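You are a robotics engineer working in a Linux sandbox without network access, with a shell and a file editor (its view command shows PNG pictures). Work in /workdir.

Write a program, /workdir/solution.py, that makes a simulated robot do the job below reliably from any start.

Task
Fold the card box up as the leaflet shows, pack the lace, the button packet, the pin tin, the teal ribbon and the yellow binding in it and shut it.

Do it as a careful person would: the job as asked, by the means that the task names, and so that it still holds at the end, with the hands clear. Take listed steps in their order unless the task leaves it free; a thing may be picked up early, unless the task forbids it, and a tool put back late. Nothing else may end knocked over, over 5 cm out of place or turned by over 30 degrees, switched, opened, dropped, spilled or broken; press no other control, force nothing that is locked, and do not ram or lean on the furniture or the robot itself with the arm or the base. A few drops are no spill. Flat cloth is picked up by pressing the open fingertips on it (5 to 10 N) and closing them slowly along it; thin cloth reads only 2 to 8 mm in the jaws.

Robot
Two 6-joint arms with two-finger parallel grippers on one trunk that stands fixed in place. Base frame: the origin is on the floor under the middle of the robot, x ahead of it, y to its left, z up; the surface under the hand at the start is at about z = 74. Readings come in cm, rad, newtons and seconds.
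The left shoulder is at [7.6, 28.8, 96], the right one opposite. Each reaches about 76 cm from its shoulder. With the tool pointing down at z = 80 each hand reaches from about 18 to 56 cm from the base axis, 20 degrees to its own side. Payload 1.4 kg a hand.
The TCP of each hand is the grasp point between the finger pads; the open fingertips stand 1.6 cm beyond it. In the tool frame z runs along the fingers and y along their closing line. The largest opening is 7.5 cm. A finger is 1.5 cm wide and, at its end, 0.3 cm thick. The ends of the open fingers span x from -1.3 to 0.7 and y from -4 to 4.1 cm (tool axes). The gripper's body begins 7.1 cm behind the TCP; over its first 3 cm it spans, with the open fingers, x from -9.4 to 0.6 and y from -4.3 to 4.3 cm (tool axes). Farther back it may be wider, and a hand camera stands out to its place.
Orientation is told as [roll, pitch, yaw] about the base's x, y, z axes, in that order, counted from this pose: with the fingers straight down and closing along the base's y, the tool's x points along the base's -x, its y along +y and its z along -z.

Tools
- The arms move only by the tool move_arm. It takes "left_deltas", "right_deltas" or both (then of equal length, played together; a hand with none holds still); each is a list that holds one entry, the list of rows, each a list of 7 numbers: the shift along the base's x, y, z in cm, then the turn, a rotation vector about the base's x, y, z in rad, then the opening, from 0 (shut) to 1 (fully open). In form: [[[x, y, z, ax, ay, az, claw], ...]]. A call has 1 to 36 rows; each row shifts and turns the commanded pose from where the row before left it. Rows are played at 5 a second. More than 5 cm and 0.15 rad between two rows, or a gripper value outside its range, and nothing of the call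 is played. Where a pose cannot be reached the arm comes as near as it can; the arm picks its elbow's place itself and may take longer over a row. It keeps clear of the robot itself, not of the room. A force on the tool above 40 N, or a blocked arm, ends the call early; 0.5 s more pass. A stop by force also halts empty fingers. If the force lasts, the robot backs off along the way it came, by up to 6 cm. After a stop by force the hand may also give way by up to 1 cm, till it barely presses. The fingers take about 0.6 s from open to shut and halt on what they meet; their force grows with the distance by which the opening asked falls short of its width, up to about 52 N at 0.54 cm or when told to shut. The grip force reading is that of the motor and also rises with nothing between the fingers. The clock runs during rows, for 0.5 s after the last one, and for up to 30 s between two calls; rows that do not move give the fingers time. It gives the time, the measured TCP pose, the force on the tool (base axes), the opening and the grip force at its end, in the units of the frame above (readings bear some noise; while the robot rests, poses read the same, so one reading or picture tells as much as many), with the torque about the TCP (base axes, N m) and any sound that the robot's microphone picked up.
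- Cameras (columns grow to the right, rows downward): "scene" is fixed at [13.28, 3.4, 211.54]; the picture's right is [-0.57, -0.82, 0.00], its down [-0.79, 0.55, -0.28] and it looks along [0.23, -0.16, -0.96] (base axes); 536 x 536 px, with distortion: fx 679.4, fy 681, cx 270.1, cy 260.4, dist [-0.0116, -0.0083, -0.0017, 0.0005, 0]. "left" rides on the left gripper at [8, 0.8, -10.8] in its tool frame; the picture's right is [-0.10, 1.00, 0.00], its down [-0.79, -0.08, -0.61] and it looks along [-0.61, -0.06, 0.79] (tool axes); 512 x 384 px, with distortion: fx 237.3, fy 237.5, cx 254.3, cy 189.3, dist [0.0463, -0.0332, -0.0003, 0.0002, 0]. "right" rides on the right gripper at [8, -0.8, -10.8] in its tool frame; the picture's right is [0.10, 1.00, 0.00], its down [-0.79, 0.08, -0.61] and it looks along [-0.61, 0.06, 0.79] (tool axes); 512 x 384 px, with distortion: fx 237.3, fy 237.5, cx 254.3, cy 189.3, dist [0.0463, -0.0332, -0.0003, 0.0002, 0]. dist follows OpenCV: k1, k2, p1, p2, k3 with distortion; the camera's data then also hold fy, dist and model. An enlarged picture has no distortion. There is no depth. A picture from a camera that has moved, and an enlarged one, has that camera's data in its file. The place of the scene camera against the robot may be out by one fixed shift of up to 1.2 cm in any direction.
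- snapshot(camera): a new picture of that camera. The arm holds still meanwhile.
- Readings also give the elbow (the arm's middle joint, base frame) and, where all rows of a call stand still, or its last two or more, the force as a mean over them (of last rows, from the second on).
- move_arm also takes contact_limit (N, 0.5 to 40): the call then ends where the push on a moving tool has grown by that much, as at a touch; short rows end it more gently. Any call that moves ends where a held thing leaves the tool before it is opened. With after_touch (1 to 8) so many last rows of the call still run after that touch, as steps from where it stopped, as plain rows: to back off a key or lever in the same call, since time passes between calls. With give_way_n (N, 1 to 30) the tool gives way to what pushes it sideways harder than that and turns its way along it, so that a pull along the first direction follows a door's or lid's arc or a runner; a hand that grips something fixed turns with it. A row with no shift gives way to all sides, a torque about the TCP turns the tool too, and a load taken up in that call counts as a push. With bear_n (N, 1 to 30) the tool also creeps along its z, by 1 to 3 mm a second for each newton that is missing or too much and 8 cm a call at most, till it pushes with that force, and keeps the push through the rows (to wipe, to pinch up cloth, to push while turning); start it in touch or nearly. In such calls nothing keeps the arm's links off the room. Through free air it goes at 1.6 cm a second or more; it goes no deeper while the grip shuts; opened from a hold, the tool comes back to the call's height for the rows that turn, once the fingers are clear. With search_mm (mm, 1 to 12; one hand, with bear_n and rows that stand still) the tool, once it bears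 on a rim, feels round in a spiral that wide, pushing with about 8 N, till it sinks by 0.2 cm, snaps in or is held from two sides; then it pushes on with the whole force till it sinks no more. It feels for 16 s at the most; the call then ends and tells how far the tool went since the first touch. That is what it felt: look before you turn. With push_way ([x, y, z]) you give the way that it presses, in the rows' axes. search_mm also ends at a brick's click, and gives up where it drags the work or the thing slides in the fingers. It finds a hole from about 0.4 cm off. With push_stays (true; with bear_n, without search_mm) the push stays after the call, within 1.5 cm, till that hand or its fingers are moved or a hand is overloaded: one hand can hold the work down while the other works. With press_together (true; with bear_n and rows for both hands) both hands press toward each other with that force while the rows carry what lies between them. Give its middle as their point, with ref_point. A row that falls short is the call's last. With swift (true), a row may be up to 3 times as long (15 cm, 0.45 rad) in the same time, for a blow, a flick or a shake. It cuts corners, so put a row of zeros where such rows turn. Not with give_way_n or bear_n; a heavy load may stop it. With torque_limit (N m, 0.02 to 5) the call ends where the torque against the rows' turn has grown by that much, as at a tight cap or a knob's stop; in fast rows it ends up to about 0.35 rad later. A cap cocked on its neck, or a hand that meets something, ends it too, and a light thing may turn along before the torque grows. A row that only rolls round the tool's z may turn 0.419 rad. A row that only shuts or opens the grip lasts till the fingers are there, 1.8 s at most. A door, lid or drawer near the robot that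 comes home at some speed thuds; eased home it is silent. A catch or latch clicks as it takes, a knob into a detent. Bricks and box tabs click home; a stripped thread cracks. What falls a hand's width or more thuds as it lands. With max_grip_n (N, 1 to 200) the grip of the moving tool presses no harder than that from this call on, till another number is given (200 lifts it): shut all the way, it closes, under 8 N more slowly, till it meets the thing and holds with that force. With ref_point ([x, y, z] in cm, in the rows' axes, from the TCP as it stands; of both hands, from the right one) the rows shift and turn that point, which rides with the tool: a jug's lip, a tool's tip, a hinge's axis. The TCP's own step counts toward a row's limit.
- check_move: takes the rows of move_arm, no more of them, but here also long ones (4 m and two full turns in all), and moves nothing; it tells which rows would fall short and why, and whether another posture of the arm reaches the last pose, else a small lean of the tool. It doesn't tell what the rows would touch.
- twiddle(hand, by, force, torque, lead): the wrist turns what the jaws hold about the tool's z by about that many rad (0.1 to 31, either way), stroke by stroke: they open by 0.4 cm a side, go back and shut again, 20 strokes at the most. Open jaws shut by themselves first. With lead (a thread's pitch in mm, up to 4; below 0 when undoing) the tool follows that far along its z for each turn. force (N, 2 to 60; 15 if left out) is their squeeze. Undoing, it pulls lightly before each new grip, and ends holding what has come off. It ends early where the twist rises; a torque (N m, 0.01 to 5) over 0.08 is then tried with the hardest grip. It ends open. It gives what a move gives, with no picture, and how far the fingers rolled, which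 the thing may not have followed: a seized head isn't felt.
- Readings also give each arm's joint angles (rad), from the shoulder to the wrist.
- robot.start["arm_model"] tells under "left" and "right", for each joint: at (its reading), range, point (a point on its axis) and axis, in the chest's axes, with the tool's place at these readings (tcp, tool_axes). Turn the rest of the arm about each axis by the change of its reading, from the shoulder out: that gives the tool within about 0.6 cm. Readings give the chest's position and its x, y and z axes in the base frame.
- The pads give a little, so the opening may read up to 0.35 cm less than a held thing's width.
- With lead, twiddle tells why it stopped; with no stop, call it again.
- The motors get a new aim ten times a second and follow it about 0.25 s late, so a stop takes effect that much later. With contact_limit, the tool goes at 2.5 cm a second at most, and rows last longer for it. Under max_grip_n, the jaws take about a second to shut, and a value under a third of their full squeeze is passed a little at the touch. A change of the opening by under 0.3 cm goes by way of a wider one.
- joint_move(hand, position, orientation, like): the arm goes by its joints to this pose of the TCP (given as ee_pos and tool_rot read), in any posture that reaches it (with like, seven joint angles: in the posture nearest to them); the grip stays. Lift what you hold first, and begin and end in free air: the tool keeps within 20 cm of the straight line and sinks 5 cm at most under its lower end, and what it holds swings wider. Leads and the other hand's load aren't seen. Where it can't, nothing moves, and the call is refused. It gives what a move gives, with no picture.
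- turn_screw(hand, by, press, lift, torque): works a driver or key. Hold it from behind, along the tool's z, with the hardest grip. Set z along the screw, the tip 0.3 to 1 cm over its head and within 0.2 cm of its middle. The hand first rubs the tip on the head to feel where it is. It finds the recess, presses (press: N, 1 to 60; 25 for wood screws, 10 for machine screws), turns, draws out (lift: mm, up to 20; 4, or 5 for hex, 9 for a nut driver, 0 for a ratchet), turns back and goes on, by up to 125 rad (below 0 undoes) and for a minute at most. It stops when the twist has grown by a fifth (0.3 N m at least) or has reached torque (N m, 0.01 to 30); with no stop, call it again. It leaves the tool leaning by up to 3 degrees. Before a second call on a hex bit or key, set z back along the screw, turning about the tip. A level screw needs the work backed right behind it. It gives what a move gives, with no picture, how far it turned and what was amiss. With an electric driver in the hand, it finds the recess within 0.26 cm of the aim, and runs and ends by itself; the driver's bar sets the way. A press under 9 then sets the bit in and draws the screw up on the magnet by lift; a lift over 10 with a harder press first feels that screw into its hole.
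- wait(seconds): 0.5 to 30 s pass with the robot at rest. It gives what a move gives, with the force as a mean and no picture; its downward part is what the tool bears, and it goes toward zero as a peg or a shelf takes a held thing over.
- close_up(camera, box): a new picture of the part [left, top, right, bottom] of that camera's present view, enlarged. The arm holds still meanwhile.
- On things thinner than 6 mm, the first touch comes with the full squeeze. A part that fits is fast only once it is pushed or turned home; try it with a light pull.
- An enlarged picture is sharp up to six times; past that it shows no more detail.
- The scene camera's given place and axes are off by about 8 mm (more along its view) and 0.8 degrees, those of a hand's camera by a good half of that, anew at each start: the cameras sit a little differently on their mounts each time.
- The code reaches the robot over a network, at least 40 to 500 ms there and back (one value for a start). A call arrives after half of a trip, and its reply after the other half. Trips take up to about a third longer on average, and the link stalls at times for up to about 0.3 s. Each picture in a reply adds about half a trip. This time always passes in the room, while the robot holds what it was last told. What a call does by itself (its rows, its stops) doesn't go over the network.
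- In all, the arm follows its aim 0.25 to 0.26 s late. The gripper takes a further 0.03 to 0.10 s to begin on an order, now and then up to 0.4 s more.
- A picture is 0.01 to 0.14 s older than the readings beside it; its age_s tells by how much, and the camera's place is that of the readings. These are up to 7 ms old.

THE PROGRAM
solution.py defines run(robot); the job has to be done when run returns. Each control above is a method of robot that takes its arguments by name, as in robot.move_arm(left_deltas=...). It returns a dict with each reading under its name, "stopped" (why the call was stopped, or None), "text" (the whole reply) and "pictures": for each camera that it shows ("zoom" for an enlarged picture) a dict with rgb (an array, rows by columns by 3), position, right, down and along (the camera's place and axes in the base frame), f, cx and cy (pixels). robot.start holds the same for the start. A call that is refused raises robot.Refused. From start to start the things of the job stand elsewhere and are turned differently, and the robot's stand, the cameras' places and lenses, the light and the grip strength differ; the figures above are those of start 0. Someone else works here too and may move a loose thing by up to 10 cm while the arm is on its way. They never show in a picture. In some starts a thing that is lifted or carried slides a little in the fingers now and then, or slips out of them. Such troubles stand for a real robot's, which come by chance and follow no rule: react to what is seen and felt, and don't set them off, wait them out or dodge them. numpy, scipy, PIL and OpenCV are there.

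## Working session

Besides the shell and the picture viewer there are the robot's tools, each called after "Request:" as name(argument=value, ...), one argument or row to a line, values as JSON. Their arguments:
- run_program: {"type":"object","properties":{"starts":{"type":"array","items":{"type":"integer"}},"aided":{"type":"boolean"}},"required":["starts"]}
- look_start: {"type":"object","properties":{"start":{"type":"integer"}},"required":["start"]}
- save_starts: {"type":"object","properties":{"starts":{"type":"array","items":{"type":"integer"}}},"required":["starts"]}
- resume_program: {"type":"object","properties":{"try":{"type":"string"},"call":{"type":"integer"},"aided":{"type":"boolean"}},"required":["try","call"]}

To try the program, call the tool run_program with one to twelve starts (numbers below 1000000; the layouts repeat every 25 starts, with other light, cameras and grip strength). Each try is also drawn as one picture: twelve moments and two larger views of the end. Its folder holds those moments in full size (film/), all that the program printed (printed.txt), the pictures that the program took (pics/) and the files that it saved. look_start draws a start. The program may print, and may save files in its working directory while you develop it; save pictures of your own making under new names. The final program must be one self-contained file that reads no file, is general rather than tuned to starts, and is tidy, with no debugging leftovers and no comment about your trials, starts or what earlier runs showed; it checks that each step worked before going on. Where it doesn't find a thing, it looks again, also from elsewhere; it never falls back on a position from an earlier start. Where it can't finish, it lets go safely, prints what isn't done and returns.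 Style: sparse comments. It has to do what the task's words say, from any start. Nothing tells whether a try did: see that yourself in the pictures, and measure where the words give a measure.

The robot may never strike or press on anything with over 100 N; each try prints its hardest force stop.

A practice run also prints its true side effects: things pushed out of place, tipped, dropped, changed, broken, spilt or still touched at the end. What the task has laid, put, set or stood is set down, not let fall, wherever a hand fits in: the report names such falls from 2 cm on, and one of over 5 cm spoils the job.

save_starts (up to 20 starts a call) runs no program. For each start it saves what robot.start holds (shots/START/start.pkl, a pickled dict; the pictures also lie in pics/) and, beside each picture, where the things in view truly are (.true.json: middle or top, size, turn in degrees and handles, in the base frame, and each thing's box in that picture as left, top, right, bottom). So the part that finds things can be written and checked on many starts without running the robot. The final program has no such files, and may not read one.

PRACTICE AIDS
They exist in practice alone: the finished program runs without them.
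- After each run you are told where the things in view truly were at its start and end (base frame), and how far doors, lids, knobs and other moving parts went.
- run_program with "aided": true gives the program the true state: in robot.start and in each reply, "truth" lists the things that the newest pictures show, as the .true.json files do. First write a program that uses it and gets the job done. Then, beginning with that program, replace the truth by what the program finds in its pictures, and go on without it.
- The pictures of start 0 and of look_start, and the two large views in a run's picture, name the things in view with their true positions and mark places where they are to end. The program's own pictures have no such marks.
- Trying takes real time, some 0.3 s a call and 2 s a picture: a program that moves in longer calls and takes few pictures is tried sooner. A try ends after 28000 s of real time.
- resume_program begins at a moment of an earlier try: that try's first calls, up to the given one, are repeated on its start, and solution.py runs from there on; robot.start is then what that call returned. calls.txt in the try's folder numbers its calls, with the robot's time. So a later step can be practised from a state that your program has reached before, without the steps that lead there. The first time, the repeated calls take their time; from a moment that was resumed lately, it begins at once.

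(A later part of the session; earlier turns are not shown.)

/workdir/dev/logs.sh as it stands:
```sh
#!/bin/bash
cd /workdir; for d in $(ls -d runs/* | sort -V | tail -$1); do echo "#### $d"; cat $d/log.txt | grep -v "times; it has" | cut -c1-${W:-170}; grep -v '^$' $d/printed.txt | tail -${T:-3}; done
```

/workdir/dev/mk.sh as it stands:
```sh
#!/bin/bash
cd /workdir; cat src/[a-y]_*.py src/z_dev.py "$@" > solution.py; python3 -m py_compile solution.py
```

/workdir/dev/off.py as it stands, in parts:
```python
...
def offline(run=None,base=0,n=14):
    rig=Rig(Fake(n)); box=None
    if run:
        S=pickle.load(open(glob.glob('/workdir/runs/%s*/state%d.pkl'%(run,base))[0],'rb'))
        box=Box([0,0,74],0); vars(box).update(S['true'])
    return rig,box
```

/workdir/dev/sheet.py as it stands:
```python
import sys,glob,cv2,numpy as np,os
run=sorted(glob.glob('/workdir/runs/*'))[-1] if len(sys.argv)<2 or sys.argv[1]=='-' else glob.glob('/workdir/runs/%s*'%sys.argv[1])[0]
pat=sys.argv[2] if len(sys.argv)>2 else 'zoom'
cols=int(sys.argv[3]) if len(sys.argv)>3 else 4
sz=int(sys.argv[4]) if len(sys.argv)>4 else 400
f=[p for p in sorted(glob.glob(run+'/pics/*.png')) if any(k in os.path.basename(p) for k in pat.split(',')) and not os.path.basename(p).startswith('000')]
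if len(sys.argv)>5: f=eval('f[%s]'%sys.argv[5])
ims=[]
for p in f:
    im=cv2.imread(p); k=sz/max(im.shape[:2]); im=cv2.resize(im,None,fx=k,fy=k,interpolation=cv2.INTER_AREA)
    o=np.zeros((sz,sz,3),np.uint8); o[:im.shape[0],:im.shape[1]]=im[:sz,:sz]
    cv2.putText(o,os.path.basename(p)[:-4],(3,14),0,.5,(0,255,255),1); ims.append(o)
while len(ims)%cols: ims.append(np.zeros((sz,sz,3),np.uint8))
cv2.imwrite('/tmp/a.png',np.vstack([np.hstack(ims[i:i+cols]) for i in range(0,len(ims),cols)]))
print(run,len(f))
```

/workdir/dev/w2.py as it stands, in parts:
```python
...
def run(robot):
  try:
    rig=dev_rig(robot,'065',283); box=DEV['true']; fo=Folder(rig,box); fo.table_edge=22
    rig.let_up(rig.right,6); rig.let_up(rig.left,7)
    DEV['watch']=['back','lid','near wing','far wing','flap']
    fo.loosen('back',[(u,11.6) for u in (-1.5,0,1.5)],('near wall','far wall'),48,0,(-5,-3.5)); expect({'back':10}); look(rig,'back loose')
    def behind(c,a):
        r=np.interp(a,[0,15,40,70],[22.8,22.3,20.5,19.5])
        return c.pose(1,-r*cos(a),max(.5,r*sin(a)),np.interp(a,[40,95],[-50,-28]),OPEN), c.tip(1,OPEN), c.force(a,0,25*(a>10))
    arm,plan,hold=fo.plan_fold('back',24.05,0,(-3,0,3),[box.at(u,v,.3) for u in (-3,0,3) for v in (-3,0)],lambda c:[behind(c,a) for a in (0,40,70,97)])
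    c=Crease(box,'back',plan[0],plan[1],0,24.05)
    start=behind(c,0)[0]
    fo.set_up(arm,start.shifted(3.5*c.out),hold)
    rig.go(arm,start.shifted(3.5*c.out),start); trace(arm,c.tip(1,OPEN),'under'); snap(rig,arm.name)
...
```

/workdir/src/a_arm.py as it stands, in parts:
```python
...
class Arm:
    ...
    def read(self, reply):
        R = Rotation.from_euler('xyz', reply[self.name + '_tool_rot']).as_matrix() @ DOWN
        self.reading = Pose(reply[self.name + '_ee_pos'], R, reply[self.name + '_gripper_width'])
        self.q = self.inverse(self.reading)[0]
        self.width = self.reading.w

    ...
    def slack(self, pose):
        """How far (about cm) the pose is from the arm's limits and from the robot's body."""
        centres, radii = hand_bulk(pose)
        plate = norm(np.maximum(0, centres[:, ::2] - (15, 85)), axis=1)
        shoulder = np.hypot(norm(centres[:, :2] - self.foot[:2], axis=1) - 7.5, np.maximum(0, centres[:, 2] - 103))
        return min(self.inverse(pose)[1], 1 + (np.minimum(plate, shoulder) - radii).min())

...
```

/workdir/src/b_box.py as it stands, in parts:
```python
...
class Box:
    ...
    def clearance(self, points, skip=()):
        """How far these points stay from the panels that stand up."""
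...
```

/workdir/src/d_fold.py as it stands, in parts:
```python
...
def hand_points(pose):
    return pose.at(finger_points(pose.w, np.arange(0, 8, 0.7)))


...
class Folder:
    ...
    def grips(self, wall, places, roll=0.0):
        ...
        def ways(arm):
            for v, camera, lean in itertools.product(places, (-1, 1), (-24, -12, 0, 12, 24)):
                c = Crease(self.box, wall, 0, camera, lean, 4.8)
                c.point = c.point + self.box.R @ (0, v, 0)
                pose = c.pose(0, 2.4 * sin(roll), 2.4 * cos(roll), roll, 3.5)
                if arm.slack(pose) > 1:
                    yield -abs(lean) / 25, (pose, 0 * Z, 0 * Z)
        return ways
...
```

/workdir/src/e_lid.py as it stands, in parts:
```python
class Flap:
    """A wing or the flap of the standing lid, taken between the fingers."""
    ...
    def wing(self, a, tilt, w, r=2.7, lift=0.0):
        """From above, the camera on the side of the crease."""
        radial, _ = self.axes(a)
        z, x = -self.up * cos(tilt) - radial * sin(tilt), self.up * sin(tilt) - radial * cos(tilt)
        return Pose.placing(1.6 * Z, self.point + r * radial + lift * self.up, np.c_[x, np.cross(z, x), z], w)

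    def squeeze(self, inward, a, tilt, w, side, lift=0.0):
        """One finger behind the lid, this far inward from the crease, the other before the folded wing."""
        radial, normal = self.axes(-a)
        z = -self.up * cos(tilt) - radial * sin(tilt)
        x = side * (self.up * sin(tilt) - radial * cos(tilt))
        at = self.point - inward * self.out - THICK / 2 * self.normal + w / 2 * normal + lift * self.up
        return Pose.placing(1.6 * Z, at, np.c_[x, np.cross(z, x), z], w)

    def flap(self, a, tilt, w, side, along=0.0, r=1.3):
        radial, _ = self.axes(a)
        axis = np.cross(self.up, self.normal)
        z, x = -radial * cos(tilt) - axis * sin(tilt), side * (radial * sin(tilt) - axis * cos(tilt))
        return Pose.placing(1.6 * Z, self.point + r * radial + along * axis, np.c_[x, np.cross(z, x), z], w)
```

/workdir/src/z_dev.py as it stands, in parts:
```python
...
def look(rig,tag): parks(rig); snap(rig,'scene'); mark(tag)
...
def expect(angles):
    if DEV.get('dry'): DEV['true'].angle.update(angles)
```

View /workdir/runs/070_start14/film.png

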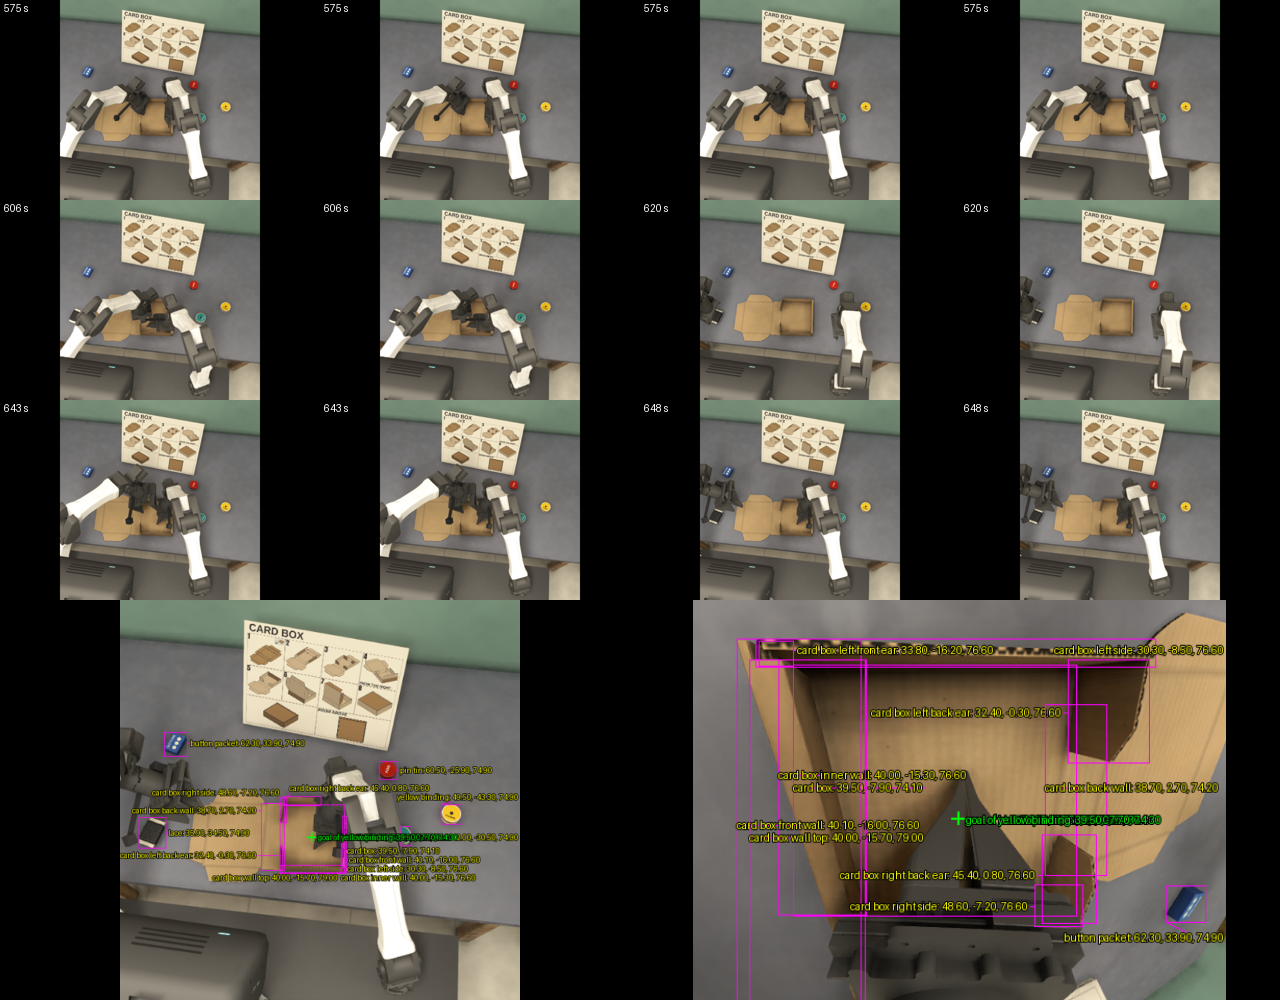

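```bash
cd /workdir && sed -i 's|for d in $(ls -d runs/\* \| sort -V \| tail -$1)|for d in $(ls -d runs/* \| sort -V \| tail -$(( ${1:-1} > 12 ? 1 : ${1:-1} )))|' dev/logs.sh && python3 - <<'E'
import re
p='src/d_fold.py'; s=open(p).read()
s=s.replace("""                if arm.slack(pose) > 1:
                    yield -abs(lean) / 25, (pose, 0 * Z, 0 * Z)""","""                if arm.slack(pose) > 1 and self.box.clearance(hand_points(pose), [wall]) > 0.7:
                    yield -abs(lean) / 25, (pose, 0 * Z, 0 * Z)""")
open(p,'w').write(s)
p='dev/w2.py'; s=open(p).read()
s=s.replace("48,0,(-5,-3.5)); expect({'back':10}); look(rig,'back loose')","48,0,(-5.5,-4.5,-3.5)); expect({'back':10}); look(rig,'back loose')\n    if box.angle['back']<3: return")
open(p,'w').write(s)
E
dev/mk.sh dev/w2.py && python3 dev/dry.py | tail -30 | cut -c1-200
```

```text
raise l tip [-3.   23.51 13.69] F [-0. -0. -0.] w7.50 lag0.00 0.0 (39.5 -7.9 4) B10? L-0? nw1? fw1? fl0?
raise l tip [-2.94 14.36 18.78] F [ 0. -0. -0.] w7.50 lag0.00 0.0 (39.5 -7.9 4) B10? L-0? nw1? fw1? fl0?
raise l tip [-2.94  5.24 19.66] F [-0. -0.  0.] w7.50 lag0.00 0.0 (39.5 -7.9 4) B10? L-0? nw1? fw1? fl0?
(39.5 -7.9 4) nW89? fW89? nF90? fF90? nB85? fB80? F89? T85? I94? B10? nw1? fw1?
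== raised call 322 t72 (39.5 -7.9 4) nW89? fW89? nF90? fF90? nB85? fB80? F89? T85? I94? B48? L4? nw1? fw1?
grip l tip [11.31 17.96 13.37] F [-0. -0.  0.] w0.00 lag0.00 0.0 (39.5 -7.9 4) B48? L4? nw1? fw1? fl0?
twist 45 l tip [10.62 17.02 14.13] F [ 0. -0. -0.] w0.00 lag0.00 0.0 (39.5 -7.9 4) B48? L4? nw1? fw1? fl0?
    err [ 0.01  0.   -0.  ] [-0.   -0.03 -0.01]
twist 75 l tip [ 9.41 16.47 14.58] F [ 0. -0. -0.] w0.00 lag0.00 0.0 (39.5 -7.9 4) B48? L4? nw1? fw1? fl0?
    err [ 0.01 -0.    0.  ] [-0.01 -0.02 -0.01]
twist 105 l tip [ 8.01 16.47 14.58] F [-0.  0.  0.] w0.00 lag0.00 0.0 (39.5 -7.9 4) B48? L4? nw1? fw1? fl0?
    err [ 0.01 -0.01  0.  ] [-0.01 -0.02 -0.01]
twist 130 l tip [ 6.97 16.89 14.24] F [ 0.  0. -0.] w0.00 lag0.00 0.0 (39.5 -7.9 4) B48? L4? nw1? fw1? fl0?
    err [ 0.01 -0.01  0.  ] [-0.01 -0.02 -0.01]
twist 145 l tip [ 6.5  17.29 13.91] F [-0.  0.  0.] w0.00 lag0.00 0.0 (39.5 -7.9 4) B48? L4? nw1? fw1? fl0?
    err [ 0.01 -0.01  0.01] [-0.01 -0.02 -0.01]
== far wing call 337 t93 (39.5 -7.9 4) nW89? fW89? nF90? fF90? nB85? fB80? F89? T85? I94? B48? L4? nw1? fw78?
grip l tip [-11.31  17.95  13.38] F [ 0. -0. -0.] w0.00 lag0.00 0.0 (39.5 -7.9 4) B48? L4? nw1? fw78? fl0?
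twist 45 l tip [-10.6   17.01  14.14] F [ 0. -0. -0.] w0.00 lag0.00 0.0 (39.5 -7.9 4) B48? L4? nw1? fw78? fl0?
    err [ 0.01 -0.01  0.  ] [-0.01 -0.02 -0.01]
twist 75 l tip [-9.39 16.47 14.57] F [ 0. -0.  0.] w0.00 lag0.00 0.0 (39.5 -7.9 4) B48? L4? nw1? fw78? fl0?
    err [ 0.01 -0.   -0.  ] [-0.01 -0.02 -0.01]
twist 105 l tip [-7.99 16.48 14.57] F [-0.  0.  0.] w0.00 lag0.00 0.0 (39.5 -7.9 4) B48? L4? nw1? fw78? fl0?
    err [ 0.01 -0.   -0.  ] [-0.01 -0.02 -0.01]
twist 130 l tip [-6.96 16.9  14.23] F [-0. -0. -0.] w0.00 lag0.00 0.0 (39.5 -7.9 4) B48? L4? nw1? fw78? fl0?
    err [ 0.    0.   -0.01] [-0.01 -0.02 -0.01]
twist 145 l tip [-6.49 17.3  13.9 ] F [ 0.  0. -0.] w0.00 lag0.00 0.0 (39.5 -7.9 4) B48? L4? nw1? fw78? fl0?
    err [ 0.    0.   -0.01] [-0.01 -0.02 -0.01]
== near wing call 352 t116 (39.5 -7.9 4) nW89? fW89? nF90? fF90? nB85? fB80? F89? T85? I94? B48? L4? nw78? fw78?
cpu 3 sim 116 calls 70
```

Request:
resume_program(
  try="070_start14",
  call=283,
  aided=true,
)

```text
start 14: the program ran to its end; ended at 619 s after 21 calls; force stops 0; side effects: none; picture: runs/071_start14/film.png
truly, at the start (base frame, cm): card box middle [40.1, -4.6, 74.1], turned 10.0 degrees; lace middle [35.9, 34.5, 74.9], turned 166.0 degrees; card box inside top [40.1, -4.4, 74.3], turned 10.0 degrees; button packet middle [62.3, 33.9, 74.9], turned -16.0 degrees; pin tin middle [60.5, -25.9, 74.9], turned -12.0 degrees; teal ribbon middle [42.0, -30.7, 74.9], turned 151.0 degrees; yellow binding middle [49.5, -43.3, 74.9], turned 73.0 degrees; card box left back ear middle [26.9, 3.7, 74.1], turned to 0.0 degrees (shut 90.0, open 0.0); card box left lid wing middle [26.0, 14.1, 74.1], turned to 0.0 degrees (shut 90.0, open 0.0); card box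 back wall middle [38.2, 5.8, 74.1], turned to -0.0 degrees (shut 90.0, open 0.0); card box left side middle [28.7, -6.6, 74.1], turned to 0.0 degrees (shut 90.0, open 0.0); card box lid middle [36.4, 15.7, 74.1], turned to 0.0 degrees (shut 90.0, open 0.0); card box left front ear middle [30.6, -17.2, 74.1], turned to -0.0 degrees (shut 90.0, open 0.0); card box front wall middle [42.0, -15.0, 74.1], turned to -0.0 degrees (shut 90.0, open 0.0); card box wall top middle [42.5, -17.7, 74.1], turned to -0.0 degrees (shut 90.0, open 0.0); card box lid flap middle [34.7, 25.2, 74.1], turned to 0.0 degrees (shut 90.0, open 0.0)
truly, at the end (base frame, cm): card box middle [39.5, -7.9, 74.1], turned 5.0 degrees; lace middle [35.9, 34.5, 74.9], turned 166.0 degrees; card box inside top [39.5, -7.7, 74.3], turned 5.0 degrees; button packet middle [62.3, 33.9, 74.9], turned -16.0 degrees; pin tin middle [60.5, -25.9, 74.9], turned -12.0 degrees; teal ribbon middle [42.0, -30.5, 74.9], turned 152.0 degrees; yellow binding middle [49.5, -43.3, 74.9], turned 73.0 degrees; card box left front ear middle [33.9, -16.2, 76.6], turned to 89.6 degrees (shut 90.0, open 0.0); card box lid flap middle [37.1, 22.2, 75.1], turned to 0.2 degrees (shut 90.0, open 0.0); card box wall top middle [40.2, -15.7, 79.0], turned to 84.8 degrees (shut 90.0, open 0.0); card box front wall middle [40.2, -16.0, 76.6], turned to 89.4 degrees (shut 90.0, open 0.0); card box inner wall middle [40.1, -15.3, 76.7], turned to 94.4 degrees (shut 90.0, open 0.0); card box left lid wing middle [27.4, 12.1, 74.8], turned to 1.1 degrees (shut 90.0, open 0.0); card box left side middle [30.4, -8.6, 76.6], turned to 89.1 degrees (shut 90.0, open 0.0); card box lid middle [37.9, 12.7, 74.7], turned to -0.5 degrees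 (shut 90.0, open 0.0); card box right lid wing middle [48.4, 13.8, 74.8], turned to 1.0 degrees (shut 90.0, open 0.0)
truly, parts that move: card box left back ear turns from 90 (shut) to 0 (open) degrees: 0 at the start, 0 to 85 on the way, 85 at the end; card box left lid wing turns from 90 (shut) to 0 (open) degrees: 0 at the start, 0 to 1.1 on the way, 1.1 at the end; card box back wall turns from 90 (shut) to 0 (open) degrees: -0 at the start, -0.1 to 22.6 on the way, 2.9 at the end; card box left side turns from 90 (shut) to 0 (open) degrees: 0 at the start, 0 to 89.1 on the way, 89.1 at the end; card box lid turns from 90 (shut) to 0 (open) degrees: 0 at the start, -0.5 to 12.2 on the way, -0.5 at the end; card box left front ear turns from 90 (shut) to 0 (open) degrees: -0 at the start, -0 to 89.7 on the way, 89.6 at the end; card box front wall turns from 90 (shut) to 0 (open) degrees: -0 at the start, -0 to 89.4 on the way, 89.4 at the end; card box wall top turns from 90 (shut) to 0 (open) degrees: -0 at the start, -0 to 84.8 on the way, 84.8 at the end
```

```bash
cd /workdir && W=220 dev/logs.sh 1
```

```text
#### runs/071_start14
pair right  hold [-0.28 11.97  1.93] [-0.15 -0.19 -0.97] room 5.3 merit 6.2
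pin l tip [-0.03 11.88  0.2 ] F [ -0.19   0.53 -19.1 ] w0.00 lag0.12 5.9 (39.5 -7.9 4) B-0 L0 nw1 fw1? fl0?
took r tip [-9.27 -5.32  4.01] F [-0.31  0.14  0.8 ] w0.32 lag0.04 0.1 (39.6 -7.9 4) B-0 L0 nw1 fw1? fl0?
tipped r tip [-9.28 -2.2  12.12] F [-1.31  5.44  5.28] w0.26 lag0.09 3.5 (39.4 -6.3 4 tilt(35, 79.8)) B23 L12 nw1 fw1? fl0?
== back loose call 304 t619 (39.5 -7.9 5) nW89 fW89? nF90 fF90? nB85? fB81? F89 T85 I94 B3? nw1
```

```bash
cd /workdir && python3 - <<'E'
p='dev/w2.py'; s=open(p).read()
s=s.replace("[(u,11.6) for u in (-1.5,0,1.5)],('near wall','far wall'),48","[(u,10.9) for u in (-1.5,0,1.5)],('near wall','far wall'),52").replace("box.angle['back']<3: return","False: return")
open(p,'w').write(s)
E
dev/mk.sh dev/w2.py && python3 dev/dry.py | grep -E "pair|cpu|Error|Trouble" | cut -c1-200
```

```text
pair right  hold [ 1.71 11.26  1.86] [ 0.03 -0.24 -0.97] room 4.6 merit 6.2
pair left [-3, -1, 10, 24.05, 0] hold [-3.14 -0.64  1.86] [-0.27  0.38 -0.88] room 4.1 merit 5.5
cpu 3 sim 115 calls 70
```

Request:
resume_program(
  try="070_start14",
  call=283,
  aided=true,
)

```text
start 14: the program ran to its end; ended at 684 s after 56 calls; force stops 0; side effects: trim box is still touched; picture: runs/072_start14/film.png
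truly, at the start (base frame, cm): card box middle [40.1, -4.6, 74.1], turned 10.0 degrees; lace middle [35.9, 34.5, 74.9], turned 166.0 degrees; card box inside top [40.1, -4.4, 74.3], turned 10.0 degrees; button packet middle [62.3, 33.9, 74.9], turned -16.0 degrees; pin tin middle [60.5, -25.9, 74.9], turned -12.0 degrees; teal ribbon middle [42.0, -30.7, 74.9], turned 151.0 degrees; yellow binding middle [49.5, -43.3, 74.9], turned 73.0 degrees; card box left back ear middle [26.9, 3.7, 74.1], turned to 0.0 degrees (shut 90.0, open 0.0); card box left lid wing middle [26.0, 14.1, 74.1], turned to 0.0 degrees (shut 90.0, open 0.0); card box back wall middle [38.2, 5.8, 74.1], turned to -0.0 degrees (shut 90.0, open 0.0); card box left side middle [28.7, -6.6, 74.1], turned to 0.0 degrees (shut 90.0, open 0.0); card box lid middle [36.4, 15.7, 74.1], turned to 0.0 degrees (shut 90.0, open 0.0); card box left front ear middle [30.6, -17.2, 74.1], turned to -0.0 degrees (shut 90.0, open 0.0); card box front wall middle [42.0, -15.0, 74.1], turned to -0.0 degrees (shut 90.0, open 0.0); card box wall top middle [42.5, -17.7, 74.1], turned to -0.0 degrees (shut 90.0, open 0.0); card box lid flap middle [34.7, 25.2, 74.1], turned to 0.0 degrees (shut 90.0, open 0.0)
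truly, at the end (base frame, cm): card box middle [39.2, -7.7, 74.1], turned 5.0 degrees; card box inside top [39.2, -7.5, 74.3], turned 5.0 degrees; button packet middle [62.3, 33.9, 74.9], turned -16.0 degrees; pin tin middle [60.5, -25.9, 74.9], turned -12.0 degrees; teal ribbon middle [42.0, -30.5, 74.9], turned 152.0 degrees; yellow binding middle [49.5, -43.3, 74.9], turned 73.0 degrees; card box left side middle [30.1, -8.4, 76.6], turned to 89.6 degrees (shut 90.0, open 0.0); card box inner wall middle [39.8, -15.1, 76.7], turned to 94.4 degrees (shut 90.0, open 0.0); card box left front ear middle [33.6, -16.0, 76.6], turned to 89.6 degrees (shut 90.0, open 0.0); card box front wall middle [39.9, -15.8, 76.6], turned to 89.4 degrees (shut 90.0, open 0.0); card box wall top middle [39.9, -15.5, 79.0], turned to 84.7 degrees (shut 90.0, open 0.0); card box left back ear middle [32.2, -0.3, 76.6], turned to 88.0 degrees (shut 90.0, open 0.0); card box back wall middle [38.4, 2.5, 75.5], turned to 32.8 degrees (shut 90.0, open 0.0); card box right side middle [48.4, -6.9, 76.6], turned to 88.9 degrees (shut 90.0, open 0.0); card box right back ear middle [45.1, 0.9, 76.6], turned to 83.5 degrees (shut 90.0, open 0.0); card box lid flap middle [37.1, 19.3, 85.5], turned to -1.5 degrees (shut 90.0, open 0.0)
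truly, parts that move: card box left back ear turns from 90 (shut) to 0 (open) degrees: 0 at the start, 0 to 89.5 on the way, 88 at the end; card box left lid wing turns from 90 (shut) to 0 (open) degrees: 0 at the start, 0 to 1.1 on the way, 1.1 at the end; card box back wall turns from 90 (shut) to 0 (open) degrees: -0 at the start, -0 to 88.7 on the way, 32.8 at the end; card box left side turns from 90 (shut) to 0 (open) degrees: 0 at the start, 0 to 89.6 on the way, 89.6 at the end; card box lid turns from 90 (shut) to 0 (open) degrees: 0 at the start, -9.8 to 14.2 on the way, -2.1 at the end; card box left front ear turns from 90 (shut) to 0 (open) degrees: -0 at the start, -0 to 89.8 on the way, 89.6 at the end; card box front wall turns from 90 (shut) to 0 (open) degrees: -0 at the start, -0 to 89.4 on the way, 89.4 at the end; card box wall top turns from 90 (shut) to 0 (open) degrees: -0 at the start, -0 to 84.8 on the way, 84.7 at the end
```

```bash
cd /workdir && W=220 dev/logs.sh 1; ls runs/072*/pics/*.png | wc -l; python3 dev/sheet.py - '*' 4 380
```

```text
#### runs/072_start14
pair right  hold [ 1.71 11.26  1.86] [ 0.03 -0.24 -0.97] room 4.6 merit 6.2
pin l tip [ 1.4  11.2   0.19] F [ -0.22   0.59 -19.26] w0.00 lag0.11 6.8 (39.5 -7.9 4) B-0 L0 nw1? fw1 fl0?
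took r tip [-9.2  -5.31  4.13] F [-0.08  0.05  0.02] w0.32 lag0.04 0.1 (39.5 -7.9 4) B-0 L0 nw1? fw1 fl0?
tipped r tip [-9.32 -1.79 12.01] F [-1.42  5.28  8.49] w0.25 lag0.09 3.9 (39.2 -6.0 3 tilt(37, 79.4)) B34 L3 nw1? fw1? fl0?
== back loose call 304 t619 (39.4 -7.8 4) nW90 fW89? nF90 fF90? nB85? fB81? F89 T85 I94 B7? nw1
pair left [-3, -1, 10, 24.05, 0] hold [-3.13 -0.64  1.86] [-0.27  0.38 -0.88] room 4.1 merit 5.5
pin r tip [-2.72 -0.42 -0.15] F [  0.03   0.42 -22.74] w0.01 lag0.21 7.1 (39.4 -7.8 4) B7 L-0? nw1? fw1? fl0
under l tip [-3.14 31.22  0.22] F [0.21 0.03 1.72] w7.49 lag0.02 0.5 (39.4 -7.8 4) B7 L-0 nw1? fw1? fl0
raise l tip [-3.1  24.12 12.98] F [ 0.13 -0.96  1.75] w7.49 lag0.02 0.9 (39.4 -7.8 4) B29 L14 nw1? fw1? fl1
raise l tip [-2.87 14.88 18.63] F [-0.17 -1.45 -0.39] w7.49 lag0.01 0.5 (39.4 -7.8 4) B61 L12 nw1? fw1? fl1
raise l tip [-2.61  5.5  19.97] F [-0.47 -0.94 -1.27] w7.49 lag0.02 0.5 (39.4 -7.8 4) B89 L12 nw1? fw1? fl1
(39.4 -7.8 4) nW90 fW89? nF90 fF90? nB90 fB81? F89 T85 I94 B89 L12 nw1? fl1
== raised call 319 t646 (39.3 -7.8 4) nW90 fW89 nF90 fF90? nB88 fB81? F89 T85 I94 B32 L1? nw1? fl1
grip l tip [11.12 21.69  9.44] F [ 0.29 -1.07  0.2 ] w0.23 lag0.01 0.5 (39.3 -7.8 4) B33 L1? nw1? fw13 fl1
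twist 45 l tip [10.65 21.07 10.36] F [-0.14 -0.03  0.77] w0.24 lag0.02 0.4 (39.3 -7.8 4) B33 L1? nw1? fw42 fl1
    err [ 0.04  0.16 -0.35] [-0.04  1.2   0.83]
twist 75 l tip [ 9.67 20.05 11.59] F [-0.45  1.14  0.  ] w0.24 lag0.03 0.6 (39.3 -7.8 4) B33? L4 nw1? fw73 fl1
    err [ 0.27 -0.44  0.25] [-2.07  0.15  0.36]
twist 105 l tip [ 8.43 19.5  12.23] F [-0.06  1.22 -1.42] w0.26 lag0.06 1.3 (39.3 -7.7 4) B35 L8 nw1? fw106 fl1
    err [ 0.43 -0.84  0.85] [-3.83 -0.87 -0.96]
twist 130 l tip [ 7.37 20.51 11.32] F [-0.14  0.04 -0.72] w0.32 lag0.03 0.6 (39.3 -7.7 4) B35 L4 nw1? fw130 fl-0
    err [ 0.41 -0.18  0.45] [-1.43 -0.63 -0.48]
twist 145 l tip [ 7.42 21.24 10.49] F [-1.22 -0.3   0.66] w0.25 lag0.01 0.6 (39.2 -7.7 5) B35? L1 nw1? fw145 fl-2
    err [0.46 0.36 0.08] [-0.08 -0.3   0.52]
== far wing call 335 t670 (39.2 -7.7 5) nW90 fW89 nF90 fF90? nB88 fB84 F89 T85 I94 B33 L-2? nw1? fw78? fl-2
NOTE ['left hand out of reach, approached as far as the arm can: row 15 (row 15: joint 6 at its end (1 is at the shoulder); short by 0.3 cm and 0.07 rad)']
NOTE ['left hand out of reach, approached as far as the arm can: row 2 (row 2: joint 6 at its end (1 is at the shoulder); short by 0.3 cm and 0.07 rad)']
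NOTE ['left hand out of reach, approached as far as the arm can: row 2 (row 2: joint 6 at its end (1 is at the shoulder); short by 0.3 cm and 0.07 rad)']
the left hand cannot get where it is needed
10Traceback (most recent call last):
  File "/workdir/dev/sheet.py", line 14, in <module>
    cv2.imwrite('/tmp/a.png',np.vstack([np.hstack(ims[i:i+cols]) for i in range(0,len(ims),cols)]))
                             ~~~~~~~~~^^^^^^^^^^^^^^^^^^^^^^^^^^^^^^^^^^^^^^^^^^^^^^^^^^^^^^^^^^^^
    return _nx.concatenate(arrs, 0, dtype=dtype, casting=casting)
           ~~~~~~~~~~~~~~~^^^^^^^^^^^^^^^^^^^^^^^^^^^^^^^^^^^^^^^
ValueError: need at least one array to concatenate
```

```bash
cd /workdir && cat dev/off.py dev/dry.py dev/sheet.py; cat > /tmp/p1.py <<'E'
import sys; sys.path.insert(0,'dev')
from off import *
rig,box=offline('072',335)
L=rig.left
for org,yaw in (((39.3,-7.8),4),((38,-8),12),((38,-12),8)):
  box.origin[:2]=org; box.yaw=yaw; print(org,yaw)
  for raised in (25,33,42,52):
    print(' raised',raised)
    for name in ('far wing','near wing'):
        f=Flap(box,name,raised)
        print('  ',name,'twist',[round(L.slack(f.wing(a,np.interp(a,[40,145],[0,25]),0)),1) for a in (10,20,30,40,75,105,145)],'lift',round(L.slack(f.wing(30,0,5,lift=7)),1),
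          'squeeze',{(side,t):[round(L.slack(f.squeeze(2,a,t,w,side)),1) for a,w in ((150,6),(180,0))] for side in (1,-1) for t in (0,30)})
    f=Flap(box,'flap',raised)
    print('   flap',{(side,t):[round(L.slack(f.flap(a,t,0,side)),1) for a in (0,40,70,100)] for side in (1,-1) for t in (-30,0,30)})
E
python3 /tmp/p1.py | sed 's/np.float64//g; s/[()]//g'
```

```text
import glob,pickle,time
for f in sorted(glob.glob('/workdir/src/*.py')): exec(open(f).read())
def log(*a): print(*a)
class Fake:
    def __init__(s,n=14): s.start=pickle.load(open('/workdir/shots/%d/start.pkl'%n,'rb'))
def offline(run=None,base=0,n=14):
    rig=Rig(Fake(n)); box=None
    if run:
        S=pickle.load(open(glob.glob('/workdir/runs/%s*/state%d.pkl'%(run,base))[0],'rb'))
        box=Box([0,0,74],0); vars(box).update(S['true'])
    return rig,box
import glob,pickle,time,sys,os
src=open('/workdir/solution.py').read(); os.makedirs('/tmp/dry',exist_ok=True); os.chdir('/tmp/dry')
exec(src)
def log(*a):
    if not (a and str(a[0]) in ('  .','pin','took','touch','slide','up','down','press')): print(*a)
DEV['dry']=True
class Fake:
    class Refused(Exception): pass
    def __init__(s,n=14):
        s.start=pickle.load(open('/workdir/shots/%d/start.pkl'%n,'rb')); s.clock=0; s.calls=0
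    def reply(s):
        r={'stopped':None,'text':'','clock':s.clock,'pictures':s.start['pictures']}; s.calls+=1
        for a in DEV['rig'].arms:
            r[a.name+'_ee_pos']=a.sent.p; r[a.name+'_tool_rot']=Rotation.from_matrix(a.sent.R@DOWN.T).as_euler('xyz'); r[a.name+'_gripper_width']=a.sent.w
        return r
    def move_arm(s,**k):
        rows=[v[0] for n,v in k.items() if n.endswith('deltas')]; s.clock+=len(rows[0])*.2+.8
        for r in sum(rows,[]): assert norm(r[:3])<=5 and norm(r[3:6])<=.15,r
        return s.reply()
    def snapshot(s,**k): return s.reply()
    def close_up(s,**k): return s.reply()
    def wait(s,**k): return s.reply()
t=time.time(); f=Fake(); run(f); print('cpu %.0f sim %.0f calls %d'%(time.time()-t,f.clock,f.calls))
import sys,glob,cv2,numpy as np,os
run=sorted(glob.glob('/workdir/runs/*'))[-1] if len(sys.argv)<2 or sys.argv[1]=='-' else glob.glob('/workdir/runs/%s*'%sys.argv[1])[0]
pat=sys.argv[2] if len(sys.argv)>2 else 'zoom'
cols=int(sys.argv[3]) if len(sys.argv)>3 else 4
sz=int(sys.argv[4]) if len(sys.argv)>4 else 400
f=[p for p in sorted(glob.glob(run+'/pics/*.png')) if any(k in os.path.basename(p) for k in pat.split(',')) and not os.path.basename(p).startswith('000')]
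if len(sys.argv)>5: f=eval('f[%s]'%sys.argv[5])
ims=[]
for p in f:
    im=cv2.imread(p); k=sz/max(im.shape[:2]); im=cv2.resize(im,None,fx=k,fy=k,interpolation=cv2.INTER_AREA)
    o=np.zeros((sz,sz,3),np.uint8); o[:im.shape[0],:im.shape[1]]=im[:sz,:sz]
    cv2.putText(o,os.path.basename(p)[:-4],(3,14),0,.5,(0,255,255),1); ims.append(o)
while len(ims)%cols: ims.append(np.zeros((sz,sz,3),np.uint8))
cv2.imwrite('/tmp/a.png',np.vstack([np.hstack(ims[i:i+cols]) for i in range(0,len(ims),cols)]))
print(run,len(f))
39.3, -7.8 4
 raised 25
   far wing twist [7.6, 8.1, 8.1, 8.1, 10.9, 12.0, 5.0] lift 6.1 squeeze {1, 0: [-9.0, -21.0], 1, 30: [-8.6, -2.2], -1, 0: [8.0, 8.0], -1, 30: [4.3, 12.9]}
   near wing twist [-15.0, -10.1, -5.4, -1.0, 6.7, 11.9, 11.7] lift -20.5 squeeze {1, 0: [6.5, 6.5], 1, 30: [-0.2, 3.2], -1, 0: [-10.5, -20.6], -1, 30: [-8.2, -5.7]}
   flap {1, -30: [7.5, 9.4, 10.2, 9.6], 1, 0: [8.3, 15.4, 11.1, 2.8], 1, 30: [-5.3, 0.7, -2.3, -12.7], -1, -30: [-5.0, -10.4, -9.5, -6.1], -1, 0: [-14.7, -17.1, -11.0, -4.5], -1, 30: [-3.4, -19.9, -13.8, -6.3]}
 raised 33
   far wing twist [7.7, 8.0, 8.5, 9.1, 10.5, 13.2, 4.8] lift 6.5 squeeze {1, 0: [-11.3, -18.6], 1, 30: [-13.1, -4.1], -1, 0: [10.9, 10.9], -1, 30: [10.0, 13.2]}
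   near wing twist [-10.0, -5.4, -1.0, 3.0, 8.7, 13.0, 11.2] lift -13.8 squeeze {1, 0: [8.7, 8.2], 1, 30: [4.1, 5.0], -1, 0: [-6.3, -16.6], -1, 30: [-14.3, -10.7]}
   flap {1, -30: [8.3, 11.4, 11.8, 10.3], 1, 0: [10.8, 13.2, 7.2, -2.7], 1, 30: [-3.4, -1.1, -6.3, -14.8], -1, -30: [-5.9, -9.4, -8.0, -3.9], -1, 0: [-19.8, -14.5, -8.6, -2.1], -1, 30: [-7.9, -20.0, -10.9, -11.4]}
 raised 42
   far wing twist [7.0, 7.1, 7.4, 7.9, 8.6, 13.3, 5.1] lift 5.8 squeeze {1, 0: [-13.6, -16.3], 1, 30: [-16.3, -5.4], -1, 0: [10.9, 11.7], -1, 30: [13.0, 14.5]}
   near wing twist [-6.0, -1.6, 2.4, 6.2, 11.9, 14.4, 9.8] lift -5.1 squeeze {1, 0: [10.3, 10.2], 1, 30: [7.3, 5.8], -1, 0: [-2.5, -13.0], -1, 30: [-21.4, -16.2]}
   flap {1, -30: [10.0, 13.7, 13.5, 3.2], 1, 0: [14.0, 9.8, 2.1, -11.6], 1, 30: [-2.5, -4.1, -13.0, -17.2], -1, -30: [-6.1, -8.1, -6.0, -1.2], -1, 0: [-18.9, -11.6, -5.9, -5.5], -1, 30: [-13.0, -16.2, -7.8, -18.7]}
 raised 52
   far wing twist [5.3, 5.2, 5.4, 5.7, 5.7, 9.7, 5.7] lift 3.8 squeeze {1, 0: [-15.9, -14.0], 1, 30: [-18.3, -6.0], -1, 0: [9.3, 10.1], -1, 30: [16.6, 16.8]}
   near wing twist [-2.6, 1.4, 5.3, 8.9, 14.5, 14.5, 7.4] lift 1.4 squeeze {1, 0: [12.8, 12.4], 1, 30: [9.0, 5.4], -1, 0: [0.9, -9.7], -1, 30: [-14.4, -21.5]}
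   flap {1, -30: [13.0, 15.9, 7.7, -5.9], 1, 0: [14.0, 5.2, -5.4, -17.4], 1, 30: [-2.9, -11.8, -15.0, -19.9], -1, -30: [-5.6, -6.3, -3.6, -1.8], -1, 0: [-14.7, -8.5, -3.0, -13.3], -1, 30: [-18.5, -12.3, -16.9, -21.0]}
38, -8 12
 raised 25
   far wing twist [8.3, 8.4, 8.5, 8.6, 11.5, 15.4, 6.1] lift 8.0 squeeze {1, 0: [-14.8, -14.3], 1, 30: [-13.0, -4.8], -1, 0: [8.3, 8.3], -1, 30: [-3.3, 6.2]}
   near wing twist [-16.6, -5.7, -4.6, -3.7, 1.3, 5.6, 7.5] lift -14.3 squeeze {1, 0: [2.3, 1.2], 1, 30: [5.6, 8.0], -1, 0: [-2.0, -8.0], -1, 30: [-10.8, -10.0]}
   flap {1, -30: [1.3, 5.8, 7.0, 6.3], 1, 0: [7.0, 10.7, 12.3, 2.9], 1, 30: [2.3, 6.1, 2.2, -5.4], -1, -30: [-19.3, -3.7, -1.9, 1.5], -1, 0: [-21.1, -11.8, -5.8, -0.2], -1, 30: [-5.2, -20.1, -10.5, -4.0]}
 raised 33
   far wing twist [11.3, 11.4, 11.5, 11.7, 14.6, 17.3, 8.7] lift 10.9 squeeze {1, 0: [-16.2, -12.9], 1, 30: [-10.3, -0.7], -1, 0: [11.3, 11.3], -1, 30: [5.1, 7.4]}
   near wing twist [-3.2, -2.3, -1.3, -0.3, 4.9, 7.7, 9.7] lift -0.7 squeeze {1, 0: [5.4, 4.8], 1, 30: [6.7, 10.2], -1, 0: [-1.1, -6.2], -1, 30: [-19.7, -16.1]}
   flap {1, -30: [2.2, 8.6, 9.2, 5.6], 1, 0: [8.3, 12.8, 7.9, -2.4], 1, 30: [3.7, 3.9, -1.4, -10.8], -1, -30: [-3.6, -2.6, -0.5, 2.9], -1, 0: [-17.0, -9.1, -3.7, -0.5], -1, 30: [-10.5, -16.5, -7.8, -8.5]}
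 raised 42
   far wing twist [14.0, 14.0, 14.2, 14.5, 14.3, 18.1, 9.2] lift 12.8 squeeze {1, 0: [-18.0, -11.3], 1, 30: [-13.0, -1.7], -1, 0: [14.7, 14.8], -1, 30: [9.0, 9.2]}
   near wing twist [1.2, 2.1, 3.1, 4.1, 9.3, 9.9, 11.5] lift 2.6 squeeze {1, 0: [6.2, 7.6], 1, 30: [8.5, 11.9], -1, 0: [2.0, -4.2], -1, 30: [-14.1, -21.0]}
   flap {1, -30: [5.1, 11.5, 10.9, -1.2], 1, 0: [9.9, 11.5, 2.5, -9.6], 1, 30: [4.1, 0.9, -6.3, -17.7], -1, -30: [-0.6, -1.2, 1.0, 1.3], -1, 0: [-12.5, -6.4, -1.4, -6.3], -1, 30: [-16.5, -12.7, -5.1, -15.3]}
 raised 52
   far wing twist [11.4, 11.2, 11.2, 11.4, 10.4, 13.4, 9.8] lift 9.8 squeeze {1, 0: [-20.1, -9.4], 1, 30: [-14.8, -2.1], -1, 0: [15.5, 16.1], -1, 30: [11.1, 12.5]}
   near wing twist [5.7, 7.4, 8.4, 9.4, 11.3, 12.5, 11.2] lift 8.4 squeeze {1, 0: [8.7, 10.9], 1, 30: [9.1, 11.1], -1, 0: [6.6, -2.2], -1, 30: [-6.0, -15.3]}
   flap {1, -30: [9.4, 14.1, 3.9, -9.6], 1, 0: [12.6, 6.5, -4.5, -18.5], 1, 30: [3.3, -3.5, -15.4, -20.2], -1, -30: [-0.0, 0.3, 2.7, -5.3], -1, 0: [-8.7, -3.6, -2.3, -13.8], -1, 30: [-20.7, -8.9, -11.6, -21.1]}
38, -12 8
 raised 25
   far wing twist [8.6, 8.7, 8.8, 8.9, 11.7, 15.7, 8.7] lift 8.1 squeeze {1, 0: [-17.8, -11.7], 1, 30: [-10.3, -1.3], -1, 0: [8.6, 8.6], -1, 30: [-1.6, 7.4]}
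   near wing twist [-2.9, -2.7, -2.1, -1.3, 3.5, 8.1, 9.8] lift -4.4 squeeze {1, 0: [3.5, 3.0], 1, 30: [4.5, 8.2], -1, 0: [0.1, -5.6], -1, 30: [-13.1, -12.1]}
   flap {1, -30: [3.2, 6.9, 8.0, 7.3], 1, 0: [8.1, 14.0, 11.2, 0.8], 1, 30: [1.5, 4.7, -0.1, -10.8], -1, -30: [-9.9, -3.9, -2.8, 0.3], -1, 0: [-17.3, -11.0, -5.9, -0.6], -1, 30: [-6.7, -19.2, -10.2, -6.6]}
 raised 33
   far wing twist [11.6, 11.7, 11.8, 11.9, 14.6, 17.8, 9.2] lift 11.0 squeeze {1, 0: [-18.3, -11.3], 1, 30: [-9.7, -0.4], -1, 0: [11.6, 11.6], -1, 30: [6.2, 9.8]}
   near wing twist [-1.0, -0.2, 0.7, 1.7, 7.0, 9.6, 11.8] lift 2.5 squeeze {1, 0: [6.6, 5.7], 1, 30: [6.0, 10.0], -1, 0: [1.1, -5.1], -1, 30: [-20.3, -17.9]}
   flap {1, -30: [4.1, 9.5, 10.0, 4.6], 1, 0: [11.2, 15.1, 6.6, -5.4], 1, 30: [3.0, 2.4, -4.3, -15.2], -1, -30: [-1.1, -3.2, -1.6, 1.9], -1, 0: [-14.0, -8.8, -4.0, -2.2], -1, 30: [-12.0, -15.9, -7.7, -12.6]}
 raised 42
   far wing twist [11.3, 11.3, 11.5, 11.8, 11.5, 15.2, 9.2] lift 10.5 squeeze {1, 0: [-19.4, -10.3], 1, 30: [-12.4, -1.5], -1, 0: [14.9, 15.0], -1, 30: [11.4, 11.8]}
   near wing twist [3.1, 4.0, 5.0, 6.1, 11.2, 12.4, 13.9] lift 5.9 squeeze {1, 0: [8.4, 9.2], 1, 30: [8.1, 11.9], -1, 0: [4.2, -4.0], -1, 30: [-11.5, -19.8]}
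   flap {1, -30: [7.0, 12.1, 10.4, -2.8], 1, 0: [13.1, 10.8, 0.7, -15.0], 1, 30: [3.3, -1.1, -13.1, -17.5], -1, -30: [-0.6, -2.1, -0.1, 0.4], -1, 0: [-11.0, -6.4, -1.8, -8.8], -1, 30: [-17.8, -12.4, -7.6, -18.8]}
 raised 52
   far wing twist [8.6, 8.4, 8.3, 8.5, 7.5, 10.5, 9.7] lift 7.2 squeeze {1, 0: [-20.9, -8.9], 1, 30: [-14.3, -2.2], -1, 0: [12.7, 13.3], -1, 30: [13.6, 14.3]}
   near wing twist [4.7, 8.4, 10.3, 10.7, 12.2, 13.7, 10.1] lift 9.8 squeeze {1, 0: [10.2, 12.7], 1, 30: [10.6, 10.2], -1, 0: [7.9, -2.5], -1, 30: [-4.7, -14.8]}
   flap {1, -30: [11.4, 14.6, 3.0, -14.6], 1, 0: [15.9, 5.3, -8.8, -18.3], 1, 30: [2.1, -7.0, -15.2, -20.1], -1, -30: [-0.4, -0.7, 1.7, -6.8], -1, 0: [-8.1, -3.9, -4.1, -19.2], -1, 30: [-19.8, -8.8, -16.8, -21.0]}
```

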